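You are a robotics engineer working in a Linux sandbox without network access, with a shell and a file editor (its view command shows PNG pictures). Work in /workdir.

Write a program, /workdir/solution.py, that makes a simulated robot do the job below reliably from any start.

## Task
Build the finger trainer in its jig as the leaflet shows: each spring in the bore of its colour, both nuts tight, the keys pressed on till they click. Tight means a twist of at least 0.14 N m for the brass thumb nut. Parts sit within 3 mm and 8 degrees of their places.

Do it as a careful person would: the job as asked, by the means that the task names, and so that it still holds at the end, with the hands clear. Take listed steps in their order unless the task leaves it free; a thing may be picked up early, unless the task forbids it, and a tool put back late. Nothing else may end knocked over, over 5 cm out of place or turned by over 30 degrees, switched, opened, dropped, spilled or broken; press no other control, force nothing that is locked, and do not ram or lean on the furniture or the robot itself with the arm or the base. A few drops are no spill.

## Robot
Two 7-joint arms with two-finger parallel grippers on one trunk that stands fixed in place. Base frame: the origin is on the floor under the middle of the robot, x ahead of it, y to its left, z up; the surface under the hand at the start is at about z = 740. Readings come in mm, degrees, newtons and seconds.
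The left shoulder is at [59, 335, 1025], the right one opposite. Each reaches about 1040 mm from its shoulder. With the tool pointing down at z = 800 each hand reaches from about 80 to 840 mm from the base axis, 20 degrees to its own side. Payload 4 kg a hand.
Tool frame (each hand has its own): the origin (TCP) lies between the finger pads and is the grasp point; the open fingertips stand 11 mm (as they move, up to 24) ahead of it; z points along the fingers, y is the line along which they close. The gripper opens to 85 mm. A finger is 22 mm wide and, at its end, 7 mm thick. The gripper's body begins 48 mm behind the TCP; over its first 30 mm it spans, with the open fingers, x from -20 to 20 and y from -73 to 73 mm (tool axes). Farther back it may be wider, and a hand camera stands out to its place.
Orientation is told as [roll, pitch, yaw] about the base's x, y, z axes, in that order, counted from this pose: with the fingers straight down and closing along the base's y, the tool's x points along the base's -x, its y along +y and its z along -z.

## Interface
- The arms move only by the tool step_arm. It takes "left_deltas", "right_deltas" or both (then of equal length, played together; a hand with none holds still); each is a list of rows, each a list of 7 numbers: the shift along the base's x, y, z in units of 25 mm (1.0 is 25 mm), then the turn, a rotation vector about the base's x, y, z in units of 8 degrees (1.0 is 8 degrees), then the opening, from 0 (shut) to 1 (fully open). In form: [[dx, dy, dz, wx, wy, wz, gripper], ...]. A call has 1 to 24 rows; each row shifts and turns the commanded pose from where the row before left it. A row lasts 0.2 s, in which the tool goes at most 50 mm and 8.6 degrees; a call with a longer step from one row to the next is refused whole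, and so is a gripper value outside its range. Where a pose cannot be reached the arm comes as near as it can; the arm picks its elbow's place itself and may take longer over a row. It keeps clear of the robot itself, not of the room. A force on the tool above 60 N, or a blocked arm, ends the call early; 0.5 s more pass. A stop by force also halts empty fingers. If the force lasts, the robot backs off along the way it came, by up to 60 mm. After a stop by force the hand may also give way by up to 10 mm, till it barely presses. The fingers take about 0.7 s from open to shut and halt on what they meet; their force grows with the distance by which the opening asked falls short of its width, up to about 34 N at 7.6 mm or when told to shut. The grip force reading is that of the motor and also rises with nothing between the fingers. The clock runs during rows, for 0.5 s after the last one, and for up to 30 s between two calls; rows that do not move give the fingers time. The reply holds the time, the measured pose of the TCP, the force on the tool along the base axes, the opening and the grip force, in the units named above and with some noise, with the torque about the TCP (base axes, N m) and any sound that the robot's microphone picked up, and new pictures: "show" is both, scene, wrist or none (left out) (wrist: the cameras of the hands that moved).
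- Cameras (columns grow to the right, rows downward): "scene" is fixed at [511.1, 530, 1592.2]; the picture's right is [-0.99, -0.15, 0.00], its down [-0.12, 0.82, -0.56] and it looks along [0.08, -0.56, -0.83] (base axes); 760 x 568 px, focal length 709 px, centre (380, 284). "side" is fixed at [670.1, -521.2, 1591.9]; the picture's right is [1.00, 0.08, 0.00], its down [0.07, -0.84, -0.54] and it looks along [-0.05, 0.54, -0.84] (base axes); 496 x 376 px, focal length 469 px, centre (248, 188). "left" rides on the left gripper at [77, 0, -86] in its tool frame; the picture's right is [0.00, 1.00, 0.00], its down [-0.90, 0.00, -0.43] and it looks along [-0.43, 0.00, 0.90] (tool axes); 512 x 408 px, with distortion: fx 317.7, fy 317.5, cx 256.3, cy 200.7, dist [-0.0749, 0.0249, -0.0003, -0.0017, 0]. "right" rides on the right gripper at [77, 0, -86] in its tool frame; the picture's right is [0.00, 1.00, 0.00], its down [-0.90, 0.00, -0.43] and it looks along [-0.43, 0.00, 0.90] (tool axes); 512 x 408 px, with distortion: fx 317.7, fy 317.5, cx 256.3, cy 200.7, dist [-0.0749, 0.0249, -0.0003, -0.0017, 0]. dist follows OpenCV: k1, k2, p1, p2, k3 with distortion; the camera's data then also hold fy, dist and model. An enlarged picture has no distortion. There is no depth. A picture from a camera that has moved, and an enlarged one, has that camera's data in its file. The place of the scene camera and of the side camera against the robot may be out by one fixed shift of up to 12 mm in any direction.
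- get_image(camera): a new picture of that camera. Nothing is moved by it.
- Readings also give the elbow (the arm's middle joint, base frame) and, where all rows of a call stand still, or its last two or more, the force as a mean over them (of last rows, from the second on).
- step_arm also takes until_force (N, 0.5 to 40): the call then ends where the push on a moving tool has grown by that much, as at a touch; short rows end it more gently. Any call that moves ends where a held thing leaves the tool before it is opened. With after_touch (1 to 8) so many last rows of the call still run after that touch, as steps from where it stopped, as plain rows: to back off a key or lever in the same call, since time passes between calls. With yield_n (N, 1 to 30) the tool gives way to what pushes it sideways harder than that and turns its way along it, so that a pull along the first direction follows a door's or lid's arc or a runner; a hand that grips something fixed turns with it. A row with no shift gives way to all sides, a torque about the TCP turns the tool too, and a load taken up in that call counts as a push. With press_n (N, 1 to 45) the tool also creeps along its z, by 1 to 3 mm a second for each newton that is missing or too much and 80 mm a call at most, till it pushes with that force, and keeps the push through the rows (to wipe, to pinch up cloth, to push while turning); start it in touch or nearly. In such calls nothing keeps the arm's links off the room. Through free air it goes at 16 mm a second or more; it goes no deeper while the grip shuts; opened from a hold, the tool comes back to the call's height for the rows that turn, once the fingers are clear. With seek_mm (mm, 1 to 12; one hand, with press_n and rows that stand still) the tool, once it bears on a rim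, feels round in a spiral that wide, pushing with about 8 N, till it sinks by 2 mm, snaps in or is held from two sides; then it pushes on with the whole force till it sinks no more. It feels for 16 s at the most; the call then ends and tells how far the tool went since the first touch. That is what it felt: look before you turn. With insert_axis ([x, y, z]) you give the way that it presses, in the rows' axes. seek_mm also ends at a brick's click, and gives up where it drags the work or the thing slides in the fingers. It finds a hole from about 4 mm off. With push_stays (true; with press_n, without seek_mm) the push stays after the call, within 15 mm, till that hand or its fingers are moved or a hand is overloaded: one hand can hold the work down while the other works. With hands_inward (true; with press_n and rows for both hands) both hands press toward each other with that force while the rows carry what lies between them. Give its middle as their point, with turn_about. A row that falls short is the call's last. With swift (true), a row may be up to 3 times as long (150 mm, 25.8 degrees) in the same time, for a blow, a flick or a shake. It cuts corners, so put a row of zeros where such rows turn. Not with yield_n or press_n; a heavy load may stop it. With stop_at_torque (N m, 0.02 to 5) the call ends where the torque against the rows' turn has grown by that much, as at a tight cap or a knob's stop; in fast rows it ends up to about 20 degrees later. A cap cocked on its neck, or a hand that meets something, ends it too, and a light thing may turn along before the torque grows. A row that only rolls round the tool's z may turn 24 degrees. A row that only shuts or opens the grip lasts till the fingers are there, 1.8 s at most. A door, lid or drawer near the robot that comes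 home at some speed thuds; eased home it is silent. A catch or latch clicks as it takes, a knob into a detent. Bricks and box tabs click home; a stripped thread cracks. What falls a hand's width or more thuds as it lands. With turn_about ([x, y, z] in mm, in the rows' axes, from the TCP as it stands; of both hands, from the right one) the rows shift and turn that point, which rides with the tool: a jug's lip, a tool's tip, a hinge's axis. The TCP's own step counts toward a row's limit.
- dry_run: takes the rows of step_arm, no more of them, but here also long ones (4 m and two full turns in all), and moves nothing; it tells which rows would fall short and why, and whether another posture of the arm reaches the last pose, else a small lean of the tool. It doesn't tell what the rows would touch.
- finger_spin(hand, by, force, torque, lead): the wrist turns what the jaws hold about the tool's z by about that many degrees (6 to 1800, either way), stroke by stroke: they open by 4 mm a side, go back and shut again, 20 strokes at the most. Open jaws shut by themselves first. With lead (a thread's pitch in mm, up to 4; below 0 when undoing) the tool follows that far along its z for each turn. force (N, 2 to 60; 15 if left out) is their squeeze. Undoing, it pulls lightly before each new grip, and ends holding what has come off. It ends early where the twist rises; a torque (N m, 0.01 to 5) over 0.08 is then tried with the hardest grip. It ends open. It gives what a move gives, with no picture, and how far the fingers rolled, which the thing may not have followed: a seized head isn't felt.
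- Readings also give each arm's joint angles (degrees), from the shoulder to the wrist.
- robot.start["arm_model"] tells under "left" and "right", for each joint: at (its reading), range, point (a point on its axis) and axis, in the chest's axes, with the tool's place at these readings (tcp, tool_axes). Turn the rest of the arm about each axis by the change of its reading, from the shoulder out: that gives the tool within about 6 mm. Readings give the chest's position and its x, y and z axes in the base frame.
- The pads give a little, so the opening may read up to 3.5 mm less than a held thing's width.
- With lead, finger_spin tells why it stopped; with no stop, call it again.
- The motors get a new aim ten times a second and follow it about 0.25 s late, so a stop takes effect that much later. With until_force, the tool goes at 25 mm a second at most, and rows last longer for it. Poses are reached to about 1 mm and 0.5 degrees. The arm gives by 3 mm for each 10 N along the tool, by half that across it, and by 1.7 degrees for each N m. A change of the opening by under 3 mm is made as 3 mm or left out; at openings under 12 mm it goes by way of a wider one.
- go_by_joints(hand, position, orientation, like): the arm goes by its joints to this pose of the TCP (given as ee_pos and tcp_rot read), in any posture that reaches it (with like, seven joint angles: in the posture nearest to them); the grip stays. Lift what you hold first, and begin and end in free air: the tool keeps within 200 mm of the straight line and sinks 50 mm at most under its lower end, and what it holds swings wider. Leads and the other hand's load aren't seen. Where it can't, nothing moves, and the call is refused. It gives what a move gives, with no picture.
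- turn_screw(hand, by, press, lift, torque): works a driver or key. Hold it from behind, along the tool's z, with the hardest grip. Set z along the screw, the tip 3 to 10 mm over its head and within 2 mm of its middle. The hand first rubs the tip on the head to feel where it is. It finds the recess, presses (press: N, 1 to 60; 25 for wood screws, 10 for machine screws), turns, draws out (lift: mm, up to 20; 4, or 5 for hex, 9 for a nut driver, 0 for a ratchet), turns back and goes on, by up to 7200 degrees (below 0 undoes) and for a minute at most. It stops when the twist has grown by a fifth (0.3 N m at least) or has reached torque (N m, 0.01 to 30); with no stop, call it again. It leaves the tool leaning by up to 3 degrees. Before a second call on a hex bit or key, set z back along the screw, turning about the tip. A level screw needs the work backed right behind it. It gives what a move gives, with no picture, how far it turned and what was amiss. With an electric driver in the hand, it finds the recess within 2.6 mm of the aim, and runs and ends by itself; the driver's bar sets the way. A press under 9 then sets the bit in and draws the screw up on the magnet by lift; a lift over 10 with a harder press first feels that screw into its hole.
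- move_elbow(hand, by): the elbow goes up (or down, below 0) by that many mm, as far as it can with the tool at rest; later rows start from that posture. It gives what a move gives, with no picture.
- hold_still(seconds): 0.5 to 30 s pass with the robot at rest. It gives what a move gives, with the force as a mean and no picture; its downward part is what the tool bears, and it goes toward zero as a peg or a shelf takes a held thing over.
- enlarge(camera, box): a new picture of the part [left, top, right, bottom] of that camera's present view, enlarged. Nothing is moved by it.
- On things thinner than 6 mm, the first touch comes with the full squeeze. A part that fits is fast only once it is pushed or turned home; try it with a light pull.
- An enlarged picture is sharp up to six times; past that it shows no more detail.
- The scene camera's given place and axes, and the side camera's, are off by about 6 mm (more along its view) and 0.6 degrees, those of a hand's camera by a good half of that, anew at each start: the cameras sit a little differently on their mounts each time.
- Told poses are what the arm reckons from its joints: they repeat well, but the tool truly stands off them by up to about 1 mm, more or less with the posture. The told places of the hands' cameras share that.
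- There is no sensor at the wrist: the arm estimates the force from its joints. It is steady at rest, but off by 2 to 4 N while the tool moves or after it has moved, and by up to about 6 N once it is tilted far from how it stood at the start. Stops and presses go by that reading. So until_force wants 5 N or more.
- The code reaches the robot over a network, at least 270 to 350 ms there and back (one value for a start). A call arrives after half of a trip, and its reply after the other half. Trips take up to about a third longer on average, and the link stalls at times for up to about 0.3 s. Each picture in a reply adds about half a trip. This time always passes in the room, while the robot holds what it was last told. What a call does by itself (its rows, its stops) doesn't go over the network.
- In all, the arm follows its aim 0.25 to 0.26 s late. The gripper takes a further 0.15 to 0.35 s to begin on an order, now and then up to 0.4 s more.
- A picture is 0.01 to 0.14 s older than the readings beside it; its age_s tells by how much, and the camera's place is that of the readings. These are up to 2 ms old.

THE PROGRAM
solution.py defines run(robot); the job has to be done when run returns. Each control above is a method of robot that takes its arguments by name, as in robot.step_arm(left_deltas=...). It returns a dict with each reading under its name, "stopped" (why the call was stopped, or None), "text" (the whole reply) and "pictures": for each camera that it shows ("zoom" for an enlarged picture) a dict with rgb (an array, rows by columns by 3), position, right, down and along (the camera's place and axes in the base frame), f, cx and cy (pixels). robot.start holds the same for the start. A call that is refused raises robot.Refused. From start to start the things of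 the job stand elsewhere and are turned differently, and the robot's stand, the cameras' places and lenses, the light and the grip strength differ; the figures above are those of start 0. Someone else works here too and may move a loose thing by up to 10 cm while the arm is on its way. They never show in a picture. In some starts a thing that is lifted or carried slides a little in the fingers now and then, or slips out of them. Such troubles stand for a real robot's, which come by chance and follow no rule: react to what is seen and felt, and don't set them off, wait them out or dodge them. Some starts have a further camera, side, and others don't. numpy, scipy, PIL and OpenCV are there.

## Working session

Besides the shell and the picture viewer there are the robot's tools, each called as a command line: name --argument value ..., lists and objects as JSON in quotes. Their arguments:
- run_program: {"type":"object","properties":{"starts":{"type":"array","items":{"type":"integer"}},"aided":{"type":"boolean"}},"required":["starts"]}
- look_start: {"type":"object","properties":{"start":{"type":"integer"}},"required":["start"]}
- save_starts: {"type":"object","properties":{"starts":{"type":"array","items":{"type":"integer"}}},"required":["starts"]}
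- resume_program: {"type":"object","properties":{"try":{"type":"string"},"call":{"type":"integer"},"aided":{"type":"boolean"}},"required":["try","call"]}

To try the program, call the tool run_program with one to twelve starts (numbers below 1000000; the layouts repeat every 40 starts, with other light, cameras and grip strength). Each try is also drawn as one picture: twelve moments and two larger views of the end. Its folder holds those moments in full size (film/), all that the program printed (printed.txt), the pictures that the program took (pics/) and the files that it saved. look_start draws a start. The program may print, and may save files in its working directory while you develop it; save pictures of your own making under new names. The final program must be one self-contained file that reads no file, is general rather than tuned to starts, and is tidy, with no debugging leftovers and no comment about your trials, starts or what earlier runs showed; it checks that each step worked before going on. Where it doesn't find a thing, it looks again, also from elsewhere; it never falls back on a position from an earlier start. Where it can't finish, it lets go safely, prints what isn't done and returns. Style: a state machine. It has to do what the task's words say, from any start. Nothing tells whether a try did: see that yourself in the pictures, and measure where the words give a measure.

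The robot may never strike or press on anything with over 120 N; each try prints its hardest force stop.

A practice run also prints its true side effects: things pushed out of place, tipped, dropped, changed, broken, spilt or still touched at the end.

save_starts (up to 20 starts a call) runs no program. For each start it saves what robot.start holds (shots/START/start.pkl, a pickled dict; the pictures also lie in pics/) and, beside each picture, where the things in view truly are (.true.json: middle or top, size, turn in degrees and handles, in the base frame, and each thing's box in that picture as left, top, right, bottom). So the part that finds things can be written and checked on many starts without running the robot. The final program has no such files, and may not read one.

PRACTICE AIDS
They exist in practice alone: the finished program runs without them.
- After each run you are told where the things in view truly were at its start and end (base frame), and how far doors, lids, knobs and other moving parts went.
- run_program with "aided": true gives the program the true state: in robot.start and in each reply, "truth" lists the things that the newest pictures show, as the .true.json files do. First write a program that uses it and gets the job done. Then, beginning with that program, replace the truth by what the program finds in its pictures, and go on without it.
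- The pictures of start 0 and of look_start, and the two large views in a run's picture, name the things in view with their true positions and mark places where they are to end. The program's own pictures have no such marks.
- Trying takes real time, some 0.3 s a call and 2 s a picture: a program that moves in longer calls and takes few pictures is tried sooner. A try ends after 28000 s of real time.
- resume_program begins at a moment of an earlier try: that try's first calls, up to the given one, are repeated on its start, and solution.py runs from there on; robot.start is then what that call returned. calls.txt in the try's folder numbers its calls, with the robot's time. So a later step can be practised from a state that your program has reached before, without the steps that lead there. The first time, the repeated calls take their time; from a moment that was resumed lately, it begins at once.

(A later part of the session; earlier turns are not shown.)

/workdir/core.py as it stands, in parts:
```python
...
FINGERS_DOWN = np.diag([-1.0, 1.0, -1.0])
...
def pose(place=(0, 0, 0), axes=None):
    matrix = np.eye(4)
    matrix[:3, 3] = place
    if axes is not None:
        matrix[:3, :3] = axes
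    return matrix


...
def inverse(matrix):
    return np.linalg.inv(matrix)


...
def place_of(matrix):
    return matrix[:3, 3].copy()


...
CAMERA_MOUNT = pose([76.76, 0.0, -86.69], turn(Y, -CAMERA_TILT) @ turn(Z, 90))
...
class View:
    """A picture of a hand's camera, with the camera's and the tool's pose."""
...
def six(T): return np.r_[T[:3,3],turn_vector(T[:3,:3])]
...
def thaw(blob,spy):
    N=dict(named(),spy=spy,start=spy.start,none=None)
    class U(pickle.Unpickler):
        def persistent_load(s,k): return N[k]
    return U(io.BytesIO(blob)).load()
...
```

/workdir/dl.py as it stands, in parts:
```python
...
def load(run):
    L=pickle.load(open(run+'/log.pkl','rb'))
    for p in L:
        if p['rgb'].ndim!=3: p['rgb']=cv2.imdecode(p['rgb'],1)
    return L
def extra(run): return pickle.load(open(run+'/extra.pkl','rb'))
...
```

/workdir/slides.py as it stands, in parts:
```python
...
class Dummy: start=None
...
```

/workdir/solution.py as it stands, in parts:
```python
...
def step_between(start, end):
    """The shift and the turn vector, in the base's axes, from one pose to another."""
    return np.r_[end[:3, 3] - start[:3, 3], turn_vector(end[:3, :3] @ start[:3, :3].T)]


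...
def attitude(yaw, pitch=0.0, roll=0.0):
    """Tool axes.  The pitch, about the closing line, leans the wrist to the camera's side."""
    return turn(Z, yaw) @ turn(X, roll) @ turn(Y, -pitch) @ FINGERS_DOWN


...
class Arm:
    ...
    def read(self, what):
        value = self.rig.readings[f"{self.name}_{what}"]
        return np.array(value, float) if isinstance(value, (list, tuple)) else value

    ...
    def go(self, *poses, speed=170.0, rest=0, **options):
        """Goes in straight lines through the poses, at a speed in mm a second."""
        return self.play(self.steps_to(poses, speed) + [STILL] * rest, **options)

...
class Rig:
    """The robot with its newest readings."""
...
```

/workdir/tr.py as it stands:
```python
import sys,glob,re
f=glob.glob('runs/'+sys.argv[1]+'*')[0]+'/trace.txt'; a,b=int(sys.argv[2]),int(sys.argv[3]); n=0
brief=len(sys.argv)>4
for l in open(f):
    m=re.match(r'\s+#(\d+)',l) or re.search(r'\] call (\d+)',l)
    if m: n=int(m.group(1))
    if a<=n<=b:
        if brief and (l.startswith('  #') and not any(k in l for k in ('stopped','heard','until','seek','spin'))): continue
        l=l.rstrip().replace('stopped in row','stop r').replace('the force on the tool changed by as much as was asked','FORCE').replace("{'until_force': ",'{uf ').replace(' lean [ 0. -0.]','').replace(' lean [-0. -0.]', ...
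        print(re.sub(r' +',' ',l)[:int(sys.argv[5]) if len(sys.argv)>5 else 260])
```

```bash
cd /workdir && python3 tr.py 018_start14 20 75 | cut -c1-250
```

```text
 #20 30.1 l 5x [ 50.3 -113.2 -40.1] -> [740.7, 166.5, 933.7] [-0.1, 17.9, 90.1] F[-0.3, 0.3, -1.2] w21.6
 fit10 pic11 frame [834.11 80.29 739.86] yaw -96.6 q0.81
 fit11 pic11 frame [834.12 80.29 739.84] yaw -96.6 q0.81 marks 1.00
 plan left [173.42 -22. 0. ] flip 0 stretch 688 cpu 1.0
PICK [put the frame in the jig] call 22 t=30
 #23 35.9 l 14x [ 96.6 -20.9 -98.5] -> [837.7, 146.3, 835.2] [0.1, 22, 173.5] F[-0.7, -1.3, -2.6] w29.7
 fit12 pic12 frame [836.42 82.72 740. ] yaw -96.5 q0.94
 fit13 pic12 frame [836.43 82.74 740.05] yaw -96.5 q0.94 marks 1.00
 #25 39.2 l 8x [ 2.2 2.3 -31.9] {uf 8} -> [839.3, 148.9, 802.4] [0.1, 21.9, 173.5] F[-0.7, -1.5, -1] w29.7
 #26 41.0 l 1x [0. 0. 0.] -> [840, 147.9, 803.1] [0.1, 22, 173.5] F[-1, -2.7, -2] w15.9
 #27 43.2 l 3x [ 0. 0. 32.] -> [840, 148.3, 836.9] [0, 22, 173.5] F[0.4, -0.1, -4.6] w15.9
 TRUTH [([834, 83, 809], -97, 0)]
AIM [put the frame in the jig] call 27 t=43
 #28 46.7 l 9x [-184.3 -85.2 41.6] -> [656.4, 63.3, 877.3] [-0.1, 22, 179.9] F[0.1, -1.2, -4.3] w15.9
 fit14 pic13 frame [663.28 -2.24 813.48] yaw -90.3 lean [ 0.2 -1.2] q0.34
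 fit15 pic13 frame [659.16 -2.42 813.22] yaw -90.1 lean [ 0.5 -0.2] q0.89
 hold change [-4.94 0.05 -0.96] [ 0.07 -0.51 0.08]
 fit16 pic14 jig [702.19 0.56 749.78] yaw -90.0 q1.00
 TRUTH [([658, -3, 848], -90, 0)]
INSERT [put the frame in the jig] call 30 t=47
 #31 49.6 l 2x [ 47.4 2.7 -24.2] -> [703.7, 65.8, 851.9] [0.1, 22.5, 179.9] F[-0.6, -2.5, -3.8] w15.9
 #32 51.1 l 3x [ -0.1 -0. -21.8] -> [702.9, 66.1, 830.8] [0.1, 22.6, 179.9] F[0.9, -1, -4.4] w15.9
 #33 52.2 l 1x [ 0.1 -0.2 -0. ] -> [702.8, 66.1, 830.6] [0.1, 22.5, 179.9] F[0.6, -1.2, -4.6] w15.9
 #34 53.2 l 1x [ 0.2 -0.2 0.1] -> [702.8, 66, 830.7] [0.1, 22.6, 179.9] F[0.6, -1.2, -4.3] w15.9
 #35 55.1 l 7x [ 0. 0. -18.8] {uf 7} -> [704, 64.7, 827] [0.2, 22.6, 179.9] F[-0.3, -1, -2.8] w15.9 stop r 5 (left hand): FORCE
 #36 72.6 l 2x [0. 0. 0.] {'press_n': 6, 'seek_mm': 3} -> [705.5, 66.3, 825.8] [0.2, 22.7, 179.6] F[-3.5, -2.3, 2.3] w15.9 the left tool went since the first touch: [1.5, 1.4, -1.2]
 #37 73.8 l 2x [-2.4 -0.5 0. ] -> [705.6, 66.4, 825.8] [0.4, 22.8, -179.3] F[-0.2, -1.7, 1.3] w15.9
 #38 75.4 l 3x [ 0. 0. 13.8] -> [703.9, 66.1, 835.9] [0.3, 22.2, -179.3] F[0.6, -0.8, -4.2] w15.9
 held at [-0.25 1.17 22.21]
 TRUTH [([707, 0, 809], -90, 8)]
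AIM [put the frame in the jig] call 38 t=75
 #39 77.3 l 5x [-60.8 -0.4 41.9] -> [642.3, 66.6, 877.4] [0, 22.5, -179.9] F[0.1, -1.5, -4.1] w15.9
 fit17 pic15 frame [652.11 1.23 814.99] yaw -90.4 lean [-7.8 -0. ] q0.85
 hold change [-0.47 0.06 -0.53] [-0.24 7.77 0.34]
 fit18 pic16 jig [702.26 0.42 749.87] yaw -90.1 q1.00
 TRUTH [([645, 1, 849], -90, 8)]
INSERT [put the frame in the jig] call 41 t=77
 #42 80.2 l 3x [ 63.4 -0.5 -25.1] -> [706.7, 65.1, 852.2] [0.1, 14.9, -179.5] F[-0.9, -0.5, -3.7] w15.9
 #43 81.8 l 3x [ -0.2 0.2 -21.9] -> [705.7, 66, 830.3] [0, 14.9, -179.5] F[-0.9, -1, -1.9] w15.9
 #44 82.9 l 1x [ 0.2 -0.3 0.1] -> [706.4, 65.3, 830.3] [0, 14.9, -179.5] F[-0.4, -1.8, -3.4] w15.9
 #45 84.0 l 1x [-0.3 0.2 0.1] -> [706.4, 65.3, 830.2] [0, 15, -179.5] F[-0.5, -1.9, -3.4] w15.9
 #46 85.0 l 1x [-0.3 0.2 0.2] -> [705.9, 65.9, 831] [0, 15, -179.5] F[-0.6, -1.3, -4] w15.9
 #47 86.9 l 7x [ 0. 0. -19.4] {uf 7} -> [705.9, 65, 826.3] [0.1, 14.9, -179.4] F[-0.5, -0.8, -2.9] w15.9 stop r 5 (left hand): FORCE
 #48 104.4 l 2x [0. 0. 0.] {'press_n': 6, 'seek_mm': 3} -> [706.7, 65.6, 824.6] [0.2, 14.9, -179.4] F[-3.5, 0.1, 3.4] w15.9 the left tool went since the first touch: [1, 0.4, -1.7]
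 #49 106.3 l 5x [ 0. 0. -13.2] {uf 10} -> [706.8, 65.5, 824.6] [0.3, 15, -178.9] F[-0.8, 0.2, -2.3] w15.9 stop r 5 (left hand): FORCE
 #50 107.8 l 3x [ 0. 0. 14.7] -> [707.2, 66.4, 839.4] [0.1, 15, -178.9] F[0, -1.6, -5.8] w15.9
 held at [-0.71 2.23 25.91]
 TRUTH [([709, 0, 813], -89, 9)]
AIM [put the frame in the jig] call 50 t=108
 #51 109.7 l 5x [-65.9 -0.6 38.2] -> [640.4, 65.3, 877.4] [-0.2, 14.4, -179.4] F[1, -1.2, -4.1] w15.9
 fit19 pic17 frame [643.74 -0.65 815.04] yaw -89.0 lean [-1.1 0.9] q0.38
 fit20 pic17 frame [648.67 0.09 815.69] yaw -89.3 lean [-8.4 0.1] q0.90
 hold change [-0.46 -0.03 -1.05] [-0.18 8.72 -0.62]
 fit21 pic18 jig [702.01 0.37 749.42] yaw -90.0 q1.00
 TRUTH [([641, -1, 851], -89, 9)]
INSERT [put the frame in the jig] call 53 t=110
 #54 113.0 l 3x [ 68.1 0.2 -26.8] -> [709.4, 65.9, 850.5] [-0.3, 5.9, -179.9] F[0.1, -0.2, -3.8] w15.9
 #55 114.4 l 3x [ -0.1 -0.1 -22. ] -> [708.9, 65.7, 828.5] [-0.3, 6.1, -179.9] F[-1.3, -0.1, -3.1] w15.9
 #56 116.2 l 7x [ 0. 0. -18.7] {uf 7} -> [709.6, 65.7, 824.8] [-0.2, 6.1, -179.9] F[-0.3, -0.6, -0.9] w15.9 stop r 5 (left hand): FORCE
 #57 133.7 l 2x [0. 0. 0.] {'press_n': 6, 'seek_mm': 3} -> [712, 66.7, 823.6] [0, 6.1, -179.6] F[-2.8, -0.5, 3.1] w15.9 the left tool went since the first touch: [2.6, 1.3, -1.2]
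 #58 135.1 l 2x [-3.1 -1.2 0.2] -> [709.9, 66.4, 823.2] [-0.3, 6, 179.2] F[0.6, 0.3, 1.9] w15.9
 #59 136.5 l 3x [ 0. 0. 14.5] -> [708.4, 66.4, 833.9] [-0.6, 5.7, 179.1] F[-0.2, 0.1, -3.9] w15.9
 held at [-1.39 -1.58 21.84]
 TRUTH [([705, 1, 809], -90, 8)]
AIM [put the frame in the jig] call 59 t=136
 #60 138.5 l 5x [-39.5 -0.8 41.7] -> [669.2, 65.6, 875.7] [-0.3, 6.1, 179.6] F[0.5, -0.3, -3.3] w15.9
 fit22 pic19 frame [667.12 -0.48 814.42] yaw -89.5 lean [0.9 1.1] q0.33
 fit23 pic19 frame [673.66 0.46 815.39] yaw -89.3 lean [-8.2 0.2] q0.90
 hold change [-0.44 -0.07 -1.16] [-0.19 8.09 -1.06]
 fit24 pic20 jig [701.88 0.48 749.27] yaw -90.0 q1.00
 TRUTH [([667, 0, 851], -89, 8)]
INSERT [put the frame in the jig] call 62 t=138
 #63 141.8 l 2x [ 42.2 -0.3 -27.2] -> [711.3, 65.7, 849] [-0.3, -2, 178.9] F[-0.7, 0.4, -2.4] w15.9
 #64 143.3 l 3x [ -0. -0.1 -22.2] -> [711.3, 64.6, 826] [-0.4, -2, 178.9] F[-0.3, 0.8, -3.2] w15.9
 #65 144.5 l 1x [-0.1 0.5 0.4] -> [711.3, 65.9, 826.5] [-0.4, -2, 178.9] F[0.7, 0.9, -2.6] w15.9
 #66 145.6 l 1x [-0.1 -0.4 0. ] -> [711.3, 65.7, 826.8] [-0.4, -2, 178.9] F[0.6, 0.8, -2.4] w15.9
 #67 146.6 l 1x [-0.1 -0.2 -0.2] -> [710.6, 64.7, 826.1] [-0.4, -2, 178.9] F[1.1, 0.4, -2.6] w15.9
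 #68 148.4 l 7x [ 0. 0. -18.6] {uf 7} -> [711.1, 64.8, 823.4] [-0.3, -2, 178.9] F[0.3, 0.5, -1.2] w15.9 stop r 5 (left hand): FORCE
 #69 165.9 l 2x [0. 0. 0.] {'press_n': 6, 'seek_mm': 3} -> [708, 63.3, 822] [0, -1.7, -179.9] F[1.6, -2, 3.7] w15.6 the left tool went since the first touch: [-3.3, -1.4, -1.1]
 #70 167.2 l 2x [3.2 2. 0.5] -> [710.4, 65.8, 822.2] [-0.2, -2.3, 178] F[-0.5, -1.5, 3.4] w15.6
 #71 168.7 l 3x [ 0. 0. 13.] -> [710, 67.7, 830.4] [-0.9, -2.4, 178] F[1, -0.4, -4.2] w15.6
 held at [-2.96 -2.48 20.39]
 TRUTH [([713, 3, 806], -82, 1)]
AIM [put the frame in the jig] call 71 t=169
 #72 170.5 l 5x [-58.8 -1.1 43.1] -> [651.1, 66.7, 874.7] [-0.4, -2, 178.7] F[-0.6, 0.8, -3.9] w15.6
 fit25 pic21 frame [647.43 2.1 813.49] yaw -90.4 lean [-1.8 -0.3] q0.21
 fit26 pic21 frame [650.29 1.33 812.35] yaw -89.8 lean [4.8 0.4] q0.23
 TRUTH [([655, 2, 850], -81, 1)]
AIM [put the frame in the jig] call 73 t=170
 #74 173.1 l 2x [-4.9 -0.3 -0.6] -> [646.4, 66.7, 873.8] [-0.4, -2, 178.7] F[0.1, 0.1, -3.3] w15.6
 fit27 pic22 frame [642.38 1.16 814.08] yaw -89.7 lean [-0.1 0.2] q0.21
 fit28 pic22 frame [645.99 0.19 812.39] yaw -89.7 lean [4.8 1.2] q0.28
 TRUTH [([650, 1, 850], -81, 1)]
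AIM [put the frame in the jig] call 75 t=173
```

```bash
cd /workdir && python3 tr.py 018_start11 60 90 | cut -c1-250; python3 slides.py 018_
```

```text
 #60 93.1 l 11x [-117.6 261.5 40.8] -> [581.8, 243.4, 924.7] [0, 18, 90] F[-0.1, -0.1, -0.4] w22.3
 fit22 pic23 spring [584. 150.48 756.73] yaw -0.0 q0.79 marks 1.00
 plan left [ 90. -18. 0.] flip 180 stretch 539 cpu 0.2
PICK [put in the green spring] call 62 t=93
 #63 96.3 l 6x [ 1.8 -84.8 -83.1] -> [583.3, 157.6, 841.3] [0.3, 18.1, 90] F[-0.8, 0.8, -1.4] w28.4
 fit23 pic24 spring [584.01 150.34 756.86] yaw 90.0 q0.87 marks 1.00
 #65 99.3 l 8x [ 0.2 0. -31.8] {uf 8} -> [583.6, 157.7, 809.5] [0.2, 18.1, 90] F[0.6, 0.7, -0.9] w28.4
 #66 101.6 l 1x [0. 0. 0.] -> [583.5, 157.8, 809.5] [0.2, 18.1, 90] F[0.7, 0.7, -0.9] w13.3
 #67 103.0 l 3x [ 0. 0. 32.] -> [583.7, 158, 841.8] [0.2, 18.1, 90] F[0.1, 1, -3] w13.3
 TRUTH [([584, 151, 808], -117, 1)]
AIM [put in the green spring] call 67 t=103
 #68 104.5 l 9x [ 117. -154.2 45.8] -> [613.5, 118.8, 887.9] [0.3, 18, 90] F[-0.7, -1.9, -0.8] w9.6 stop r 4 (left hand): the held thing left the tool
 TRUTH [([584, 152, 776], -100, 0)]
LOST [put in the green spring] call 68 t=104
 #69 105.9 l 1x [0. 0. 0.] -> [613.7, 118.6, 887.8] [0.3, 17.9, 90] F[-0.1, -1.2, -0.6] w28.4
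 #70 107.8 l 5x [-4.3 74.2 37. ] -> [609.7, 192.4, 924.9] [0, 18, 89.8] F[-0.7, -0.9, -0.1] w28.4
 TRUTH [([584, 152, 776], -100, 0)]
FIND [put in the green spring] call 71 t=108
 #72 109.8 l 3x [-30.7 40.9 -0. ] -> [577.9, 233.7, 925.3] [0, 18, 89.9] F[-1.2, 0.9, 0.5] w28.4
 fit24 pic27 spring [583.84 150.95 756.75] yaw -0.0 q0.76 marks 1.00
 plan left [ 90. -18. 0.] flip 180 stretch 538 cpu 0.2
PICK [put in the green spring] call 74 t=110
 #75 113.0 l 6x [ 5.2 -75.1 -83.3] -> [583.3, 158.2, 841.4] [0, 18, 89.9] F[-1.5, 0.4, -1.1] w28.4
 fit25 pic28 spring [584.05 150.72 756.88] yaw 90.0 q0.74 marks 1.00
 #77 116.0 l 8x [ 0.3 -0.2 -31.8] {uf 8} -> [583.6, 158.7, 809.7] [0.1, 18, 89.8] F[0.2, 1.1, -0.6] w28.4
 #78 117.5 l 1x [0. 0. 0.] -> [583.7, 158.7, 809.9] [0, 18, 89.9] F[0.2, 1, -0.5] w12.8
 #79 118.9 l 3x [ 0. 0. 32.] -> [583.9, 158.3, 843.3] [-0.2, 18, 89.8] F[0.4, 0.1, -1.1] w12.8
 TRUTH [([584, 151, 809], -101, 0)]
AIM [put in the green spring] call 79 t=119
 #80 121.7 l 9x [ 116.9 -144.2 45.8] -> [701.2, 14, 888.2] [-0.1, 18, 89.8] F[-2.5, 0.4, -1.2] w12.8
 fit26 pic29 spring [701.28 6. 835.76] yaw 89.9 lean [0.2 0.3] q0.80
 hold change [-0.06 0.11 -0.47] [-0.29 0.32 -0.1 ]
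 fit27 pic30 bore [700.99 -11.67 750.9 ] yaw -90.1 q1.00
 TRUTH [([701, 7, 854], -101, 1)]
INSERT [put in the green spring] call 82 t=122
 #83 124.2 l 2x [ 0.1 -18.2 -35.4] -> [701.2, -3.7, 852] [-0.4, 17.9, 89.7] F[-1.2, 0.3, -0.7] w12.8
 #84 125.5 l 2x [ -0.1 -0.1 -11.9] -> [700.5, -4.1, 840.3] [-0.3, 17.8, 89.7] F[-1.8, 1.2, -1] w12.8
 #85 126.5 l 1x [0.3 0.1 0.2] -> [701.4, -4.2, 840.4] [-0.3, 17.9, 89.7] F[-1.3, 0.8, -0.6] w12.8
 #86 127.6 l 1x [-0.4 0.2 0.1] -> [701.4, -4.3, 840.8] [-0.3, 17.8, 89.7] F[-1.2, 0.7, -0.5] w12.8
 #87 128.6 l 1x [-0.4 0.2 -0.2] -> [700.1, -3.3, 840.9] [-0.4, 17.9, 89.7] F[-0.2, 0.7, -0.3] w12.8
 #88 131.7 l 11x [ 0. 0. -31.4] {uf 7} -> [700.5, -4, 812.1] [-0.4, 18, 89.6] F[-1.7, 1, 4.4] w12.8
 held at [ 0.29 -0.32 8.6 ]
 TRUTH [([700, -11, 778], -101, 0)]
RELEASE [put in the green spring] call 88 t=132
 #89 133.5 l 1x [0. 0. 0.] -> [700.3, -3.8, 812] [-0.3, 17.9, 89.7] F[-0.7, 0.7, 0.2] w23.2
 #90 135.6 l 6x [ 0.5 7.9 75.5] -> [700.7, 4.7, 884.4] [-0.4, 17.5, 89.7] F[-0.4, 0, -0.5] w23.2
CHECK [put in the green spring] call 90 t=136
 fit28 pic31 spring_top [700.32 -11.34 758.93] yaw -90.1 q1.00 marks 1.00
 TRUTH [([700, -11, 778], -101, 0)]
018_start10: 
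018_start11: fra@27; blu@47; red@99; yel@119; plu@136; plu@155; plu@173; plu@193; **pla@216 [-0.  0. -2.] t3; 
018_start13: 
018_start14: **fra@27 [-8. -0. -1.] t0; 
018_start18: 
018_start9: fra@43; blu@63; gre@80; red@100; **yel@120 [-1.  1. -1.] t1; 
```

```bash
cd /workdir && cat > t14.py <<'E'
import sys,glob,core,dl,pickle,re,numpy as np
from core import *
from slides import Dummy
for run in sorted(glob.glob('runs/01[78]_*')):
    L=pickle.load(open(run+'/log.pkl','rb')); E=dl.extra(run)
    job,st=thaw(sorted(E['states'].items())[2][1],Dummy())
    R={}
    for l in open(run+'/trace.txt'):
        m=re.match(r'\s+#(\d+) \S+ (\w) .*-> (\[.*?\]) (\[.*?\])',l)
        if m: R[int(m.group(1))]=(m.group(2),np.array(eval(m.group(3))),np.array(eval(m.group(4))))
    print(run,[(a.offset.round(1),six(inverse(CAMERA_MOUNT)@a.mount).round(1)) for a in job.rig.arms])
    if 'start14' in run or 'start13' in run:
        for p in L[:24]:
            if p['call']-1 in R and 'mount' in p:
                v=View(dict(p,rgb=np.zeros((8,8,3),np.uint8)),p['mount'],0); h,pos,rot=R[p['call']-1]; print('   ',p['call'],h,pos,rot,(place_of(v.tool)-pos).round(1))
E
python3 t14.py
```

```text
runs/017_start2 [(array([-0.6,  0.9,  0.1]), array([ 1.7, -2.6,  0.1, -0.1, -0.2,  0.2])), (array([0.5, 0.4, 0.5]), array([-0.1,  3.5,  1.6,  0.1, -0.2, -0.1]))]
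runs/017_start3 [(array([0.9, 0.2, 0.3]), array([-4. , -1.2,  5.8, -0. ,  0. , -0. ])), (array([-0.4, -0.3,  0.1]), array([-2. , -0.5, -4. , -0.2,  0.1,  0.1]))]
runs/017_start5 [(array([0.4, 0.8, 0.3]), array([-2.7,  0.5, -1.1, -0. , -0.2, -0.2])), (array([ 0.3, -0.5,  0.1]), array([ 0.6,  0.9, -3.6, -0. , -0. ,  0.4]))]
runs/017_start6 [(array([0.5, 0.5, 0.1]), array([ 0.6, -0.7,  7.2,  0.1, -0. , -0.2])), (array([ 0.9, -0.4, -0.8]), array([ 3.8, -1.6, -8.5, -0.3,  0.1,  0. ]))]
runs/017_start7 [(array([-0.7,  0.2,  0.1]), array([ 1.7, -0.6, -2.3,  0. ,  0.1,  0.1])), (array([0.1, 0.2, 0. ]), array([ 2.6, -1.7, -5.3, -0.2, -0.3, -0.3]))]
runs/017_start8 [(array([0.5, 0.1, 0. ]), array([ 1. , -1.9,  8.1, -0. , -0. , -0. ])), (array([-0.2, -0.3, -0.1]), array([-1.6, -1.8, -6.2, -0.3,  0.3, -0.1]))]
runs/018_start10 [(array([-0.6,  0.1, -0.3]), array([ 1. , -0.6, -3. ,  0. ,  0.3, -0.1])), (array([ 0.4, -0. , -0.2]), array([-1. , -3.1, -2.1, -0.2,  0. , -0.2]))]
runs/018_start11 [(array([ 0.1, -1.1,  0.3]), array([-4.1, -0.5,  0.5, -0.3,  0. ,  0.2])), (array([-0.5, -0.1,  0.1]), array([-1.7,  1.9,  4.7,  0.5, -0.1, -0.3]))]
runs/018_start13 [(array([-0.2, -0.4, -0.8]), array([-0.7, -2.5, -8.3, -0.2, -0.1,  0.2])), (array([-0.1,  0.4,  0.3]), array([-0.3, -1.4, -0.8, -0. , -0.1,  0. ]))]
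    3 r [ 480.1 -340.1  950.1] [  0.   17.9 -89.9] [-0.3  0.9 -0.3]
    6 r [ 480.1 -340.1  950. ] [  0.   17.9 -89.9] [-0.3  0.9 -0.2]
    9 l [480.5 340.8 951.3] [ 0.1 17.8 89.9] [-0.6 -0.2 -1. ]
    12 l [480.4 340.8 951.2] [ 0.1 17.8 89.9] [-0.5 -0.2 -0.9]
    14 l [688.7 119.3 956.2] [ 0.  18.3 90.3] [-0.6 -0.4  0.3]
    16 l [699.   94.1 916.5] [ 0.  18.3 90.3] [-0.6 -0.1 -0.7]
    19 l [743.9 157.7 916.9] [-0.1 18.2 89.9] [-0.7 -0.8 -1.3]
    22 l [812.2 129.8 834.2] [  0.1  21.9 174. ] [-0.5 -0.4 -1.3]
    30 l [651.8 155.3 956.4] [-0.2 18.  90. ] [-0.9 -0.5 -0.6]
    33 l [622.4 111.5 916.1] [ 0.  18.1 90.1] [-0.7 -0.5 -1.1]
    36 l [537.5  76.5 903.9] [-15.6  17.2  85.1] [-0.1 -0.7 -0.8]
    38 l [622.  160.1 890.5] [ 0.1 33.1 89.8] [-0.5 -1.1 -0.7]
    40 l [619.5 250.  916.1] [ 0.1 17.8 90.2] [-0.4 -1.1 -0.9]
    43 l [615.4 171.3 841.1] [  0.3  17.9 135.2] [-0.2 -0.5 -0.5]
    51 l [699.7  70.1 956.8] [-0.1 18.  89.8] [-0.6 -1.  -1.1]
runs/018_start14 [(array([-2.2,  0.9, -1. ]), array([-1.6,  4. ,  9.3, -0. ,  0.2,  0.1])), (array([ 2.1, -0.2, -3. ]), array([-2.5, -0.8, -8.2,  0.2,  0.2,  0.3]))]
    3 r [ 477.2 -339.9  953.3] [ -0.1  18.2 -89.7] [ 0.5 -0.4 -3.4]
    6 r [ 477.3 -339.9  953.3] [ -0.1  18.2 -89.7] [ 0.5 -0.4 -3.4]
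    9 l [481.9 339.  950.3] [ 0.2 18.1 89.9] [ 0.  -2.1  0. ]
    12 l [481.9 339.  950.3] [ 0.2 18.1 89.9] [ 0.1 -2.1  0. ]
    14 l [690.4 108.8 973.3] [-0.1 17.9 90.1] [ 0.  -0.5 -0.2]
    16 l [700.4  82.2 932.7] [ 0.  17.9 90.1] [-0.1 -1.7  0.4]
    19 l [690.5 280.3 973.9] [-0.1 18.  90.2] [ 0.2 -1.9 -0.5]
    21 l [740.7 166.5 933.7] [-0.1 17.9 90.1] [ 0.1 -2.  -0.6]
    24 l [837.7 146.3 835.2] [  0.1  22.  173.5] [ 2.8  0.5 -0.3]
    29 l [656.4  63.3 877.3] [ -0.1  22.  179.9] [ 2.   0.1 -0.7]
    40 l [642.3  66.6 877.4] [   0.    22.5 -179.9] [3.3 0.7 0. ]
    52 l [640.4  65.3 877.4] [  -0.2   14.4 -179.4] [ 3.   1.  -0.7]
    61 l [669.2  65.6 875.7] [ -0.3   6.1 179.6] [ 2.2  0.9 -1. ]
    73 l [651.1  66.7 874.7] [ -0.4  -2.  178.7] [ 2.8  0.9 -1.8]
    75 l [646.4  66.7 873.8] [ -0.4  -2.  178.7] [ 2.7  0.5 -1.1]
    77 l [671.9  66.1 873.5] [ -0.4  -2.  178.7] [ 2.4  0.6 -1. ]
runs/018_start18 [(array([ 0. ,  0.8, -0.3]), array([-0.1, -4.5,  2.8, -0. ,  0.1, -0.4])), (array([ 0.1, -0.4,  0.1]), array([-3.1,  0.9,  7.7, -0.3,  0. ,  0.1]))]
runs/018_start9 [(array([ 0.5, -0.5,  0.1]), array([-4. , -1. , -1.3, -0.1,  0.1, -0.3])), (array([-0.3, -0.2,  0.2]), array([ 2.2,  1.6,  0.9,  0.1, -0.3, -0.1]))]
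```

```bash
cd /workdir && cat > t15.py <<'E'
import pickle,numpy as np
from core import *
for i in list(range(0,40,3))+[14]:
    s=pickle.load(open(f'shots/{i}/start.pkl','rb')); out=''
    for h in ('left','right'):
        p=s['pictures'][h]; m=s['arm_model'][h]
        cam=pose(p['position'],Rotation.from_matrix(np.stack([p['right'],p['down'],p['along']],1)).as_matrix())
        t=pose(s[h+'_ee_pos'],Rotation.from_euler('xyz',s[h+'_tcp_rot'],degrees=True).as_matrix()@FINGERS_DOWN)
        out+=f" {six(inverse(t)@cam@inverse(CAMERA_MOUNT)).round(1)} m{(np.array(m['tcp'])+s['chest position']-s[h+'_ee_pos']).round(1)}"
    print(i,out)
print(s.keys(),s['pictures']['left'].keys()); print(s['text'][:300])
E
python3 t15.py; grep -n "offset\|bias" old/*.py exp_lib.py | head; head -c 600 runs/018_start14/calls.txt; ls runs/018_start14 runs/018_start14/pics | head -20; cat runs/018_start14/pics/$(ls runs/018_start14/pics | grep json | head -1)
```

```text
0  [-0.4  0.3 -0.3  0.  -0.1  0.1] m[-0.4  0.4 -0.1] [-0.2 -0.2  0.1 -0.  -0.   0.1] m[ 0.1  0.5 -0.3]
3  [-0.9  0.2 -0.3  0.1  0.   0. ] m[0.  0.2 0. ] [ 0.4 -0.3 -0.1 -0.1  0.   0.1] m[ 0.   0.3 -0. ]
6  [-0.5  0.5 -0.1  0.1 -0.1 -0. ] m[0.1 0.1 0.1] [-0.9 -0.4  0.8  0.1 -0.1 -0. ] m[ 0.3  0.1 -0.1]
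9  [-0.5 -0.5 -0.1 -0.  -0.  -0. ] m[-0.1  0.3  0.2] [ 0.3 -0.2 -0.2 -0.  -0.  -0. ] m[0.2 0.1 0.1]
12  [-0.8 -0.  -0.1 -0.   0.   0.1] m[ 0.1 -0.1  0.1] [ 0.  -0.7 -0.1 -0.   0.   0.2] m[ 0.1 -0.2  0. ]
15  [-0.3 -0.8  0.1  0.   0.1 -0.1] m[-0.2  0.2 -0.1] [ 0.5 -0.1  0.   0.   0.1 -0.1] m[0.1 0.2 0.1]
18  [-0.   0.8  0.3  0.   0.  -0. ] m[ 0.   0.  -0.3] [-0.1 -0.4 -0.1 -0.1  0.1 -0. ] m[ 0.2 -0.1 -0.2]
21  [-0.7 -0.9  2.   0.  -0.1  0.1] m[ 0.   0.  -0.1] [ 0.1  0.3 -0.6  0.1 -0.1  0.1] m[-0.   0.1  0. ]
24  [-0.4  1.3 -0.3 -0.   0.  -0. ] m[0.1 0.3 0. ] [-0.2 -0.1 -0.3 -0.1  0.  -0.1] m[0.  0.4 0. ]
27  [-0.6 -0.3  0.2  0.1  0.  -0. ] m[ 0.1  0.2 -0.2] [ 0.2 -0.2 -0.1  0.1  0.  -0. ] m[0.2 0.1 0.1]
30  [ 0.2  0.5 -0.   0.  -0.   0. ] m[ 0.1  0.3 -0.2] [-0.5 -0.  -0.   0.  -0.   0. ] m[0.2 0.3 0. ]
33  [ 0.2  0.4  0.   0.  -0.1  0.1] m[0.  0.3 0. ] [-0.4 -0.  -0.2 -0.  -0.1  0.2] m[ 0.   0.4 -0.1]
36  [ 0.8 -0.9 -0.   0.   0.1 -0. ] m[-0.1  0.4  0. ] [ 0.5  0.5 -0.2 -0.1  0.1 -0. ] m[0.1 0.6 0. ]
39  [-0.2 -0.6  0.3  0.  -0.   0. ] m[ 0.1  0.3 -0.1] [ 0.3 -0.2  0.2  0.1  0.  -0. ] m[ 0.1  0.4 -0.2]
14  [2.2 0.9 1.  0.  0.  0.1] m[0.1 0.2 0.1] [-2.1 -0.2  3.   0.1  0.   0. ] m[0.3 0.2 0.2]
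dict_keys(['stopped', 'text', 'time', 'left_ee_pos', 'left_tcp_rot', 'left_contact_force', 'left_ft_torque', 'left_grip_width', 'left_grip_force', 'left_joint angles', 'left_elbow', 'right_ee_pos', 'right_tcp_rot', 'right_contact_force', 'right_ft_torque', 'right_grip_width', 'right_grip_force', 'right_joint angles', 'right_elbow', 'chest position', 'chest axes', 'pictures', 'arm_model']) dict_keys(['position', 'right', 'down', 'along', 'f', 'cx', 'cy', 'fy', 'dist', 'model', 'age_s', 'rgb'])
time: 0.0
left_ee_pos: [479.0, 255.9, 1049.8]
left_tcp_rot: [0.0, 0.0, 0.0]
left_contact_force: [0.0, 0.0, 0.0]
left_ft_torque: [0.0, 0.0, 0.0]
left_grip_width: 85.2
left_grip_force: 0.1
left_joint angles: [-28.0, 26.4, -58.7, 84.9, 22.6, 81.4, 148.7]
left_elbow: [217.0, 422.9, 1404.1]
right_ee_pos:
old/core.py:212:    offset = steps[best] + np.clip(0.5 * (before - after) / (before - 2 * peak + after - 1e-12), -1, 1)
old/core.py:213:    return pixels + normals * offset[:, None], (merit[rows, best] > 0) & (contrast[rows, best] > 1.0)
old/core.py:320:        self.offset = place_of(View(self.lens, self.mount, None).tool) - self.read("ee_pos")
old/core.py:335:        return pose(self.read("ee_pos") + self.offset, axes @ FINGERS_DOWN)
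1 3.8 s step_arm
2 4.9 s step_arm
3 5.3 s enlarge
4 5.8 s enlarge
5 7.8 s step_arm
6 8.2 s enlarge
7 12.7 s step_arm
8 13.8 s step_arm
9 14.2 s enlarge
10 14.7 s enlarge
11 17.0 s step_arm
12 17.4 s enlarge
13 21.1 s step_arm
14 21.6 s get_image
15 23.2 s step_arm
16 23.6 s get_image
17 24.2 s enlarge
18 27.4 s step_arm
19 27.8 s get_image
20 30.1 s step_arm
21 30.5 s get_image
22 31.4 s enlarge
23 35.9 s step_arm
24 36.2 s enlarge
25 39.2 s step_arm
26 41.0 s step_arm
27 43.2 s step_arm
28 46.7 s step_arm
29 47.0 s enlarge
30 47.9 s enlarge
31 49.6 s step_arm
32 51.1 s step_arm
33 52.2 s stepruns/018_start14:
calls.txt
extra.pkl
film
film.png
log.pkl
pics
printed.txt
solution.py
trace.txt

runs/018_start14/pics:
000_left.json
000_left.png
000_right.json
000_right.png
000_scene.json
000_scene.png
000_side.json
000_side.png
{"position": [400.1, 256.9, 1135.6], "right": [0.0013, 1.0, -0.0], "down": [0.903, -0.0012, 0.4296], "along": [0.4296, -0.0006, -0.903], "f": 317.7, "cx": 256.3, "cy": 200.7, "fy": 317.5, "dist": [-0.0749, 0.0249, -0.0003, -0.0017, 0], "model": "radial", "age_s": 0.076}
```

```bash
cd /workdir && cat src/[a-y]_*.py > solution.py && cat >> solution.py <<'E'
def run(robot):
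    np.set_printoptions(precision=2,suppress=True,linewidth=200)
    rig=Rig(robot); arm=rig.left
    r=robot.get_image(camera='left'); print(list(r.keys()))
    r=robot.enlarge(camera='left',box=[100,100,300,260]); print(list(r.keys())); print(r['text'][:200])
    def rep(r,c):
        p=r['pictures'][c]; h='left'
        cam=pose(p['position'],Rotation.from_matrix(np.stack([p['right'],p['down'],p['along']],1)).as_matrix())
        t=pose(r[h+'_ee_pos'],Rotation.from_euler('xyz',r[h+'_tcp_rot'],degrees=True).as_matrix()@FINGERS_DOWN)
        v=cam@inverse(CAMERA_MOUNT); return step_between(t,v)
    for yaw,pitch in((0,0),(90,-18),(180,-18),(270,-18),(90,-60),(90,30),(90,-18)):
        arm.go(pose([500,200,950],attitude(yaw,pitch)),rest=1)
        a=[rep(robot.step_arm(left_deltas=[[0]*6+[1]],show='wrist'),'left') for _ in range(3)]
        r=robot.enlarge(camera='left',box=[100,100,300,260])
        print(yaw,pitch,np.mean(a,0),np.std(a,0)[[0,1,2,3]],rep(r,'zoom') if 'left_ee_pos' in r else '',arm.read('joint angles'))
E
```

```text
(no output)
```

run_program --starts '[13,14]' --aided true

```text
start 13: the program ran to its end; ended at 55 s after 38 calls; force stops 0; side effects: none; picture: runs/019_start13/film.png
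truly, at the start (base frame, mm): black trainer frame middle [812.0, 63.0, 775.0], turned -96.0 degrees; silver guide plate middle [812.0, -116.0, 755.0], turned -86.0 degrees; yellow spring middle [618.0, 116.0, 776.0], turned -92.0 degrees; white plunger middle [568.0, 218.0, 765.0], turned -92.0 degrees; red spring middle [622.0, 216.0, 776.0], turned -92.0 degrees; white plunger middle [566.0, 168.0, 765.0], turned -92.0 degrees; green spring middle [616.0, 66.0, 776.0], turned -92.0 degrees; white plunger middle [564.0, 119.0, 765.0], turned -92.0 degrees; blue spring middle [620.0, 166.0, 776.0], turned -92.0 degrees; white plunger middle [562.0, 69.0, 765.0], turned -92.0 degrees; teal finger key middle [592.0, -71.0, 747.0], turned -63.0 degrees; teal finger key middle [622.0, -163.0, 747.0], turned -74.0 degrees; teal finger key middle [712.0, -169.0, 747.0], turned -105.0 degrees; teal finger key middle [697.0, -221.0, 747.0], turned -92.0 degrees; brass thumb nut middle [626.0, -322.0, 752.0], turned -101.0 degrees; brass thumb nut middle [611.0, -228.0, 752.0], turned -67.0 degrees
truly, at the end (base frame, mm): black trainer frame middle [812.0, 63.0, 775.0], turned -96.0 degrees; silver guide plate middle [812.0, -116.0, 755.0], turned -86.0 degrees; yellow spring middle [618.0, 116.0, 776.0], turned -92.0 degrees; white plunger middle [568.0, 218.0, 765.0], turned -92.0 degrees; red spring middle [622.0, 216.0, 776.0], turned -92.0 degrees; white plunger middle [566.0, 168.0, 765.0], turned -92.0 degrees; green spring middle [616.0, 66.0, 776.0], turned -92.0 degrees; white plunger middle [564.0, 119.0, 765.0], turned -92.0 degrees; blue spring middle [620.0, 166.0, 776.0], turned -92.0 degrees; white plunger middle [562.0, 69.0, 765.0], turned -92.0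 degrees; teal finger key middle [592.0, -71.0, 747.0], turned -63.0 degrees; teal finger key middle [622.0, -163.0, 747.0], turned -74.0 degrees; teal finger key middle [712.0, -169.0, 747.0], turned -105.0 degrees; teal finger key middle [697.0, -221.0, 747.0], turned -92.0 degrees; brass thumb nut middle [626.0, -322.0, 752.0], turned -101.0 degrees; brass thumb nut middle [611.0, -228.0, 752.0], turned -67.0 degrees
['stopped', 'text', 'taken', 'truth', 'pictures']
['stopped', 'text', '2.51 times; it has an f, cx and cy of its own', 'truth', 'pictures']
2.51 times; it has an f, cx and cy of its own
0 0 [-0.12 -0.28 -0.9   0.06  0.01  0.1 ] [0.04 0.   0.01 0.  ]  [ -1.4  28.1 -26.6  91.3  13.5  63.9 151.5]
90 -18 [-0.97 -0.68 -0.8   0.13 -0.04  0.03] [0.01 0.04 0.05 0.  ]  [ -4.7  24.9 -12.7  96.9 -15.   57.3  91.3]
180 -18 [-0.09 -0.65 -0.72  0.1  -0.07  0.08] [0. 0. 0. 0.]  [ 36.7  15.9  20.4 110.9   0.   37.  -18.1]
270 -18 [-0.29 -0.33 -0.81  0.14 -0.02  0.03] [0.   0.04 0.05 0.  ]  [  54.5   35.6   45.6   87.5   -7.5   70.6 -101. ]
90 -60 [-0.27 -1.4  -0.5   0.13 -0.03  0.07] [0.   0.05 0.05 0.  ]  [  8.   44.   40.  103.3 109.  -98.4 -27.8]
90 30 [-0.66  0.68 -0.11  0.09 -0.02  0.07] [0.   0.   0.01 0.  ]  [ 68.9  52.9  73.3  83.6 159.9 -79.1 -89.8]
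90 -18 [-0.81 -0.35 -1.04  0.11 -0.01  0.06] [0. 0. 0. 0.]  [ 41.7  32.8  57.9  98.4 132.7 -74.5 -59. ]

start 14: the program ran to its end; ended at 60 s after 38 calls; force stops 0; side effects: none; picture: runs/019_start14/film.png
truly, at the start (base frame, mm): black trainer frame middle [834.0, 82.0, 775.0], turned -97.0 degrees; silver guide plate middle [812.0, -139.0, 755.0], turned -61.0 degrees; yellow spring middle [626.0, 268.0, 776.0], turned -60.0 degrees; white plunger middle [530.0, 328.0, 765.0], turned -60.0 degrees; red spring middle [577.0, 355.0, 776.0], turned -60.0 degrees; white plunger middle [554.0, 285.0, 765.0], turned -60.0 degrees; green spring middle [650.0, 225.0, 776.0], turned -60.0 degrees; white plunger middle [579.0, 241.0, 765.0], turned -60.0 degrees; blue spring middle [601.0, 312.0, 776.0], turned -60.0 degrees; white plunger middle [603.0, 198.0, 765.0], turned -60.0 degrees; teal finger key middle [549.0, -182.0, 747.0], turned -119.0 degrees; teal finger key middle [671.0, -229.0, 747.0], turned -116.0 degrees; teal finger key middle [717.0, -185.0, 747.0], turned -97.0 degrees; teal finger key middle [633.0, -169.0, 747.0], turned -81.0 degrees; brass thumb nut middle [573.0, -275.0, 752.0], turned -121.0 degrees; brass thumb nut middle [786.0, -252.0, 752.0], turned -97.0 degrees
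truly, at the end (base frame, mm): black trainer frame middle [834.0, 82.0, 775.0], turned -97.0 degrees; silver guide plate middle [812.0, -139.0, 755.0], turned -61.0 degrees; yellow spring middle [626.0, 268.0, 776.0], turned -60.0 degrees; white plunger middle [530.0, 328.0, 765.0], turned -60.0 degrees; red spring middle [577.0, 355.0, 776.0], turned -60.0 degrees; white plunger middle [554.0, 285.0, 765.0], turned -60.0 degrees; green spring middle [650.0, 225.0, 776.0], turned -60.0 degrees; white plunger middle [579.0, 241.0, 765.0], turned -60.0 degrees; blue spring middle [601.0, 312.0, 776.0], turned -60.0 degrees; white plunger middle [603.0, 198.0, 765.0], turned -60.0 degrees; teal finger key middle [549.0, -182.0, 747.0], turned -119.0 degrees; teal finger key middle [671.0, -229.0, 747.0], turned -116.0 degrees; teal finger key middle [717.0, -185.0, 747.0], turned -97.0 degrees; teal finger key middle [633.0, -169.0, 747.0], turned -81.0 degrees; brass thumb nut middle [573.0, -275.0, 752.0], turned -121.0 degrees; brass thumb nut middle [786.0, -252.0, 752.0], turned -97.0 degrees
['stopped', 'text', 'taken', 'truth', 'pictures']
['stopped', 'text', '2.51 times; it has an f, cx and cy of its own', 'truth', 'pictures']
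2.51 times; it has an f, cx and cy of its own
0 0 [-2.12  0.81 -1.19 -0.09  0.05  0.02] [0.01 0.01 0.05 0.  ]  [-15.7  35.7 -52.7  90.4  29.8  69.1 137.3]
90 -18 [ 0.16 -1.97 -0.2  -0.09  0.03 -0.05] [0.01 0.   0.05 0.  ]  [-20.5  29.5 -37.2  95.5  -0.2  56.3  77.6]
180 -18 [ 2.89  0.79 -0.28 -0.02  0.   -0.03] [0.   0.01 0.   0.  ]  [ 17.5  16.   -3.4 109.8  11.3  37.9 -28.5]
270 -18 [ 0.03  3.55 -0.34 -0.04  0.02  0.  ] [0.   0.05 0.   0.  ]  [  39.8   31.3   20.2   86.4    6.8   70.6 -114.3]
90 -60 [-0.03 -1.65  2.03 -0.02 -0.01 -0.  ] [0.01 0.01 0.   0.01]  [-53.9  60.5 -66.4 100.6 170.9 -49.3 -80.4]
90 30 [ 0.19 -0.24 -2.08 -0.05 -0.03 -0.01] [0.   0.   0.01 0.  ]  [  61.5   43.8   53.1   82.8  174.9  -76.  -103.6]
90 -18 [ 0.24 -1.81 -0.39 -0.1  -0.01 -0.03] [0.01 0.   0.   0.  ]  [ 35.   28.7  45.3  97.9 139.1 -69.2 -65.3]
```

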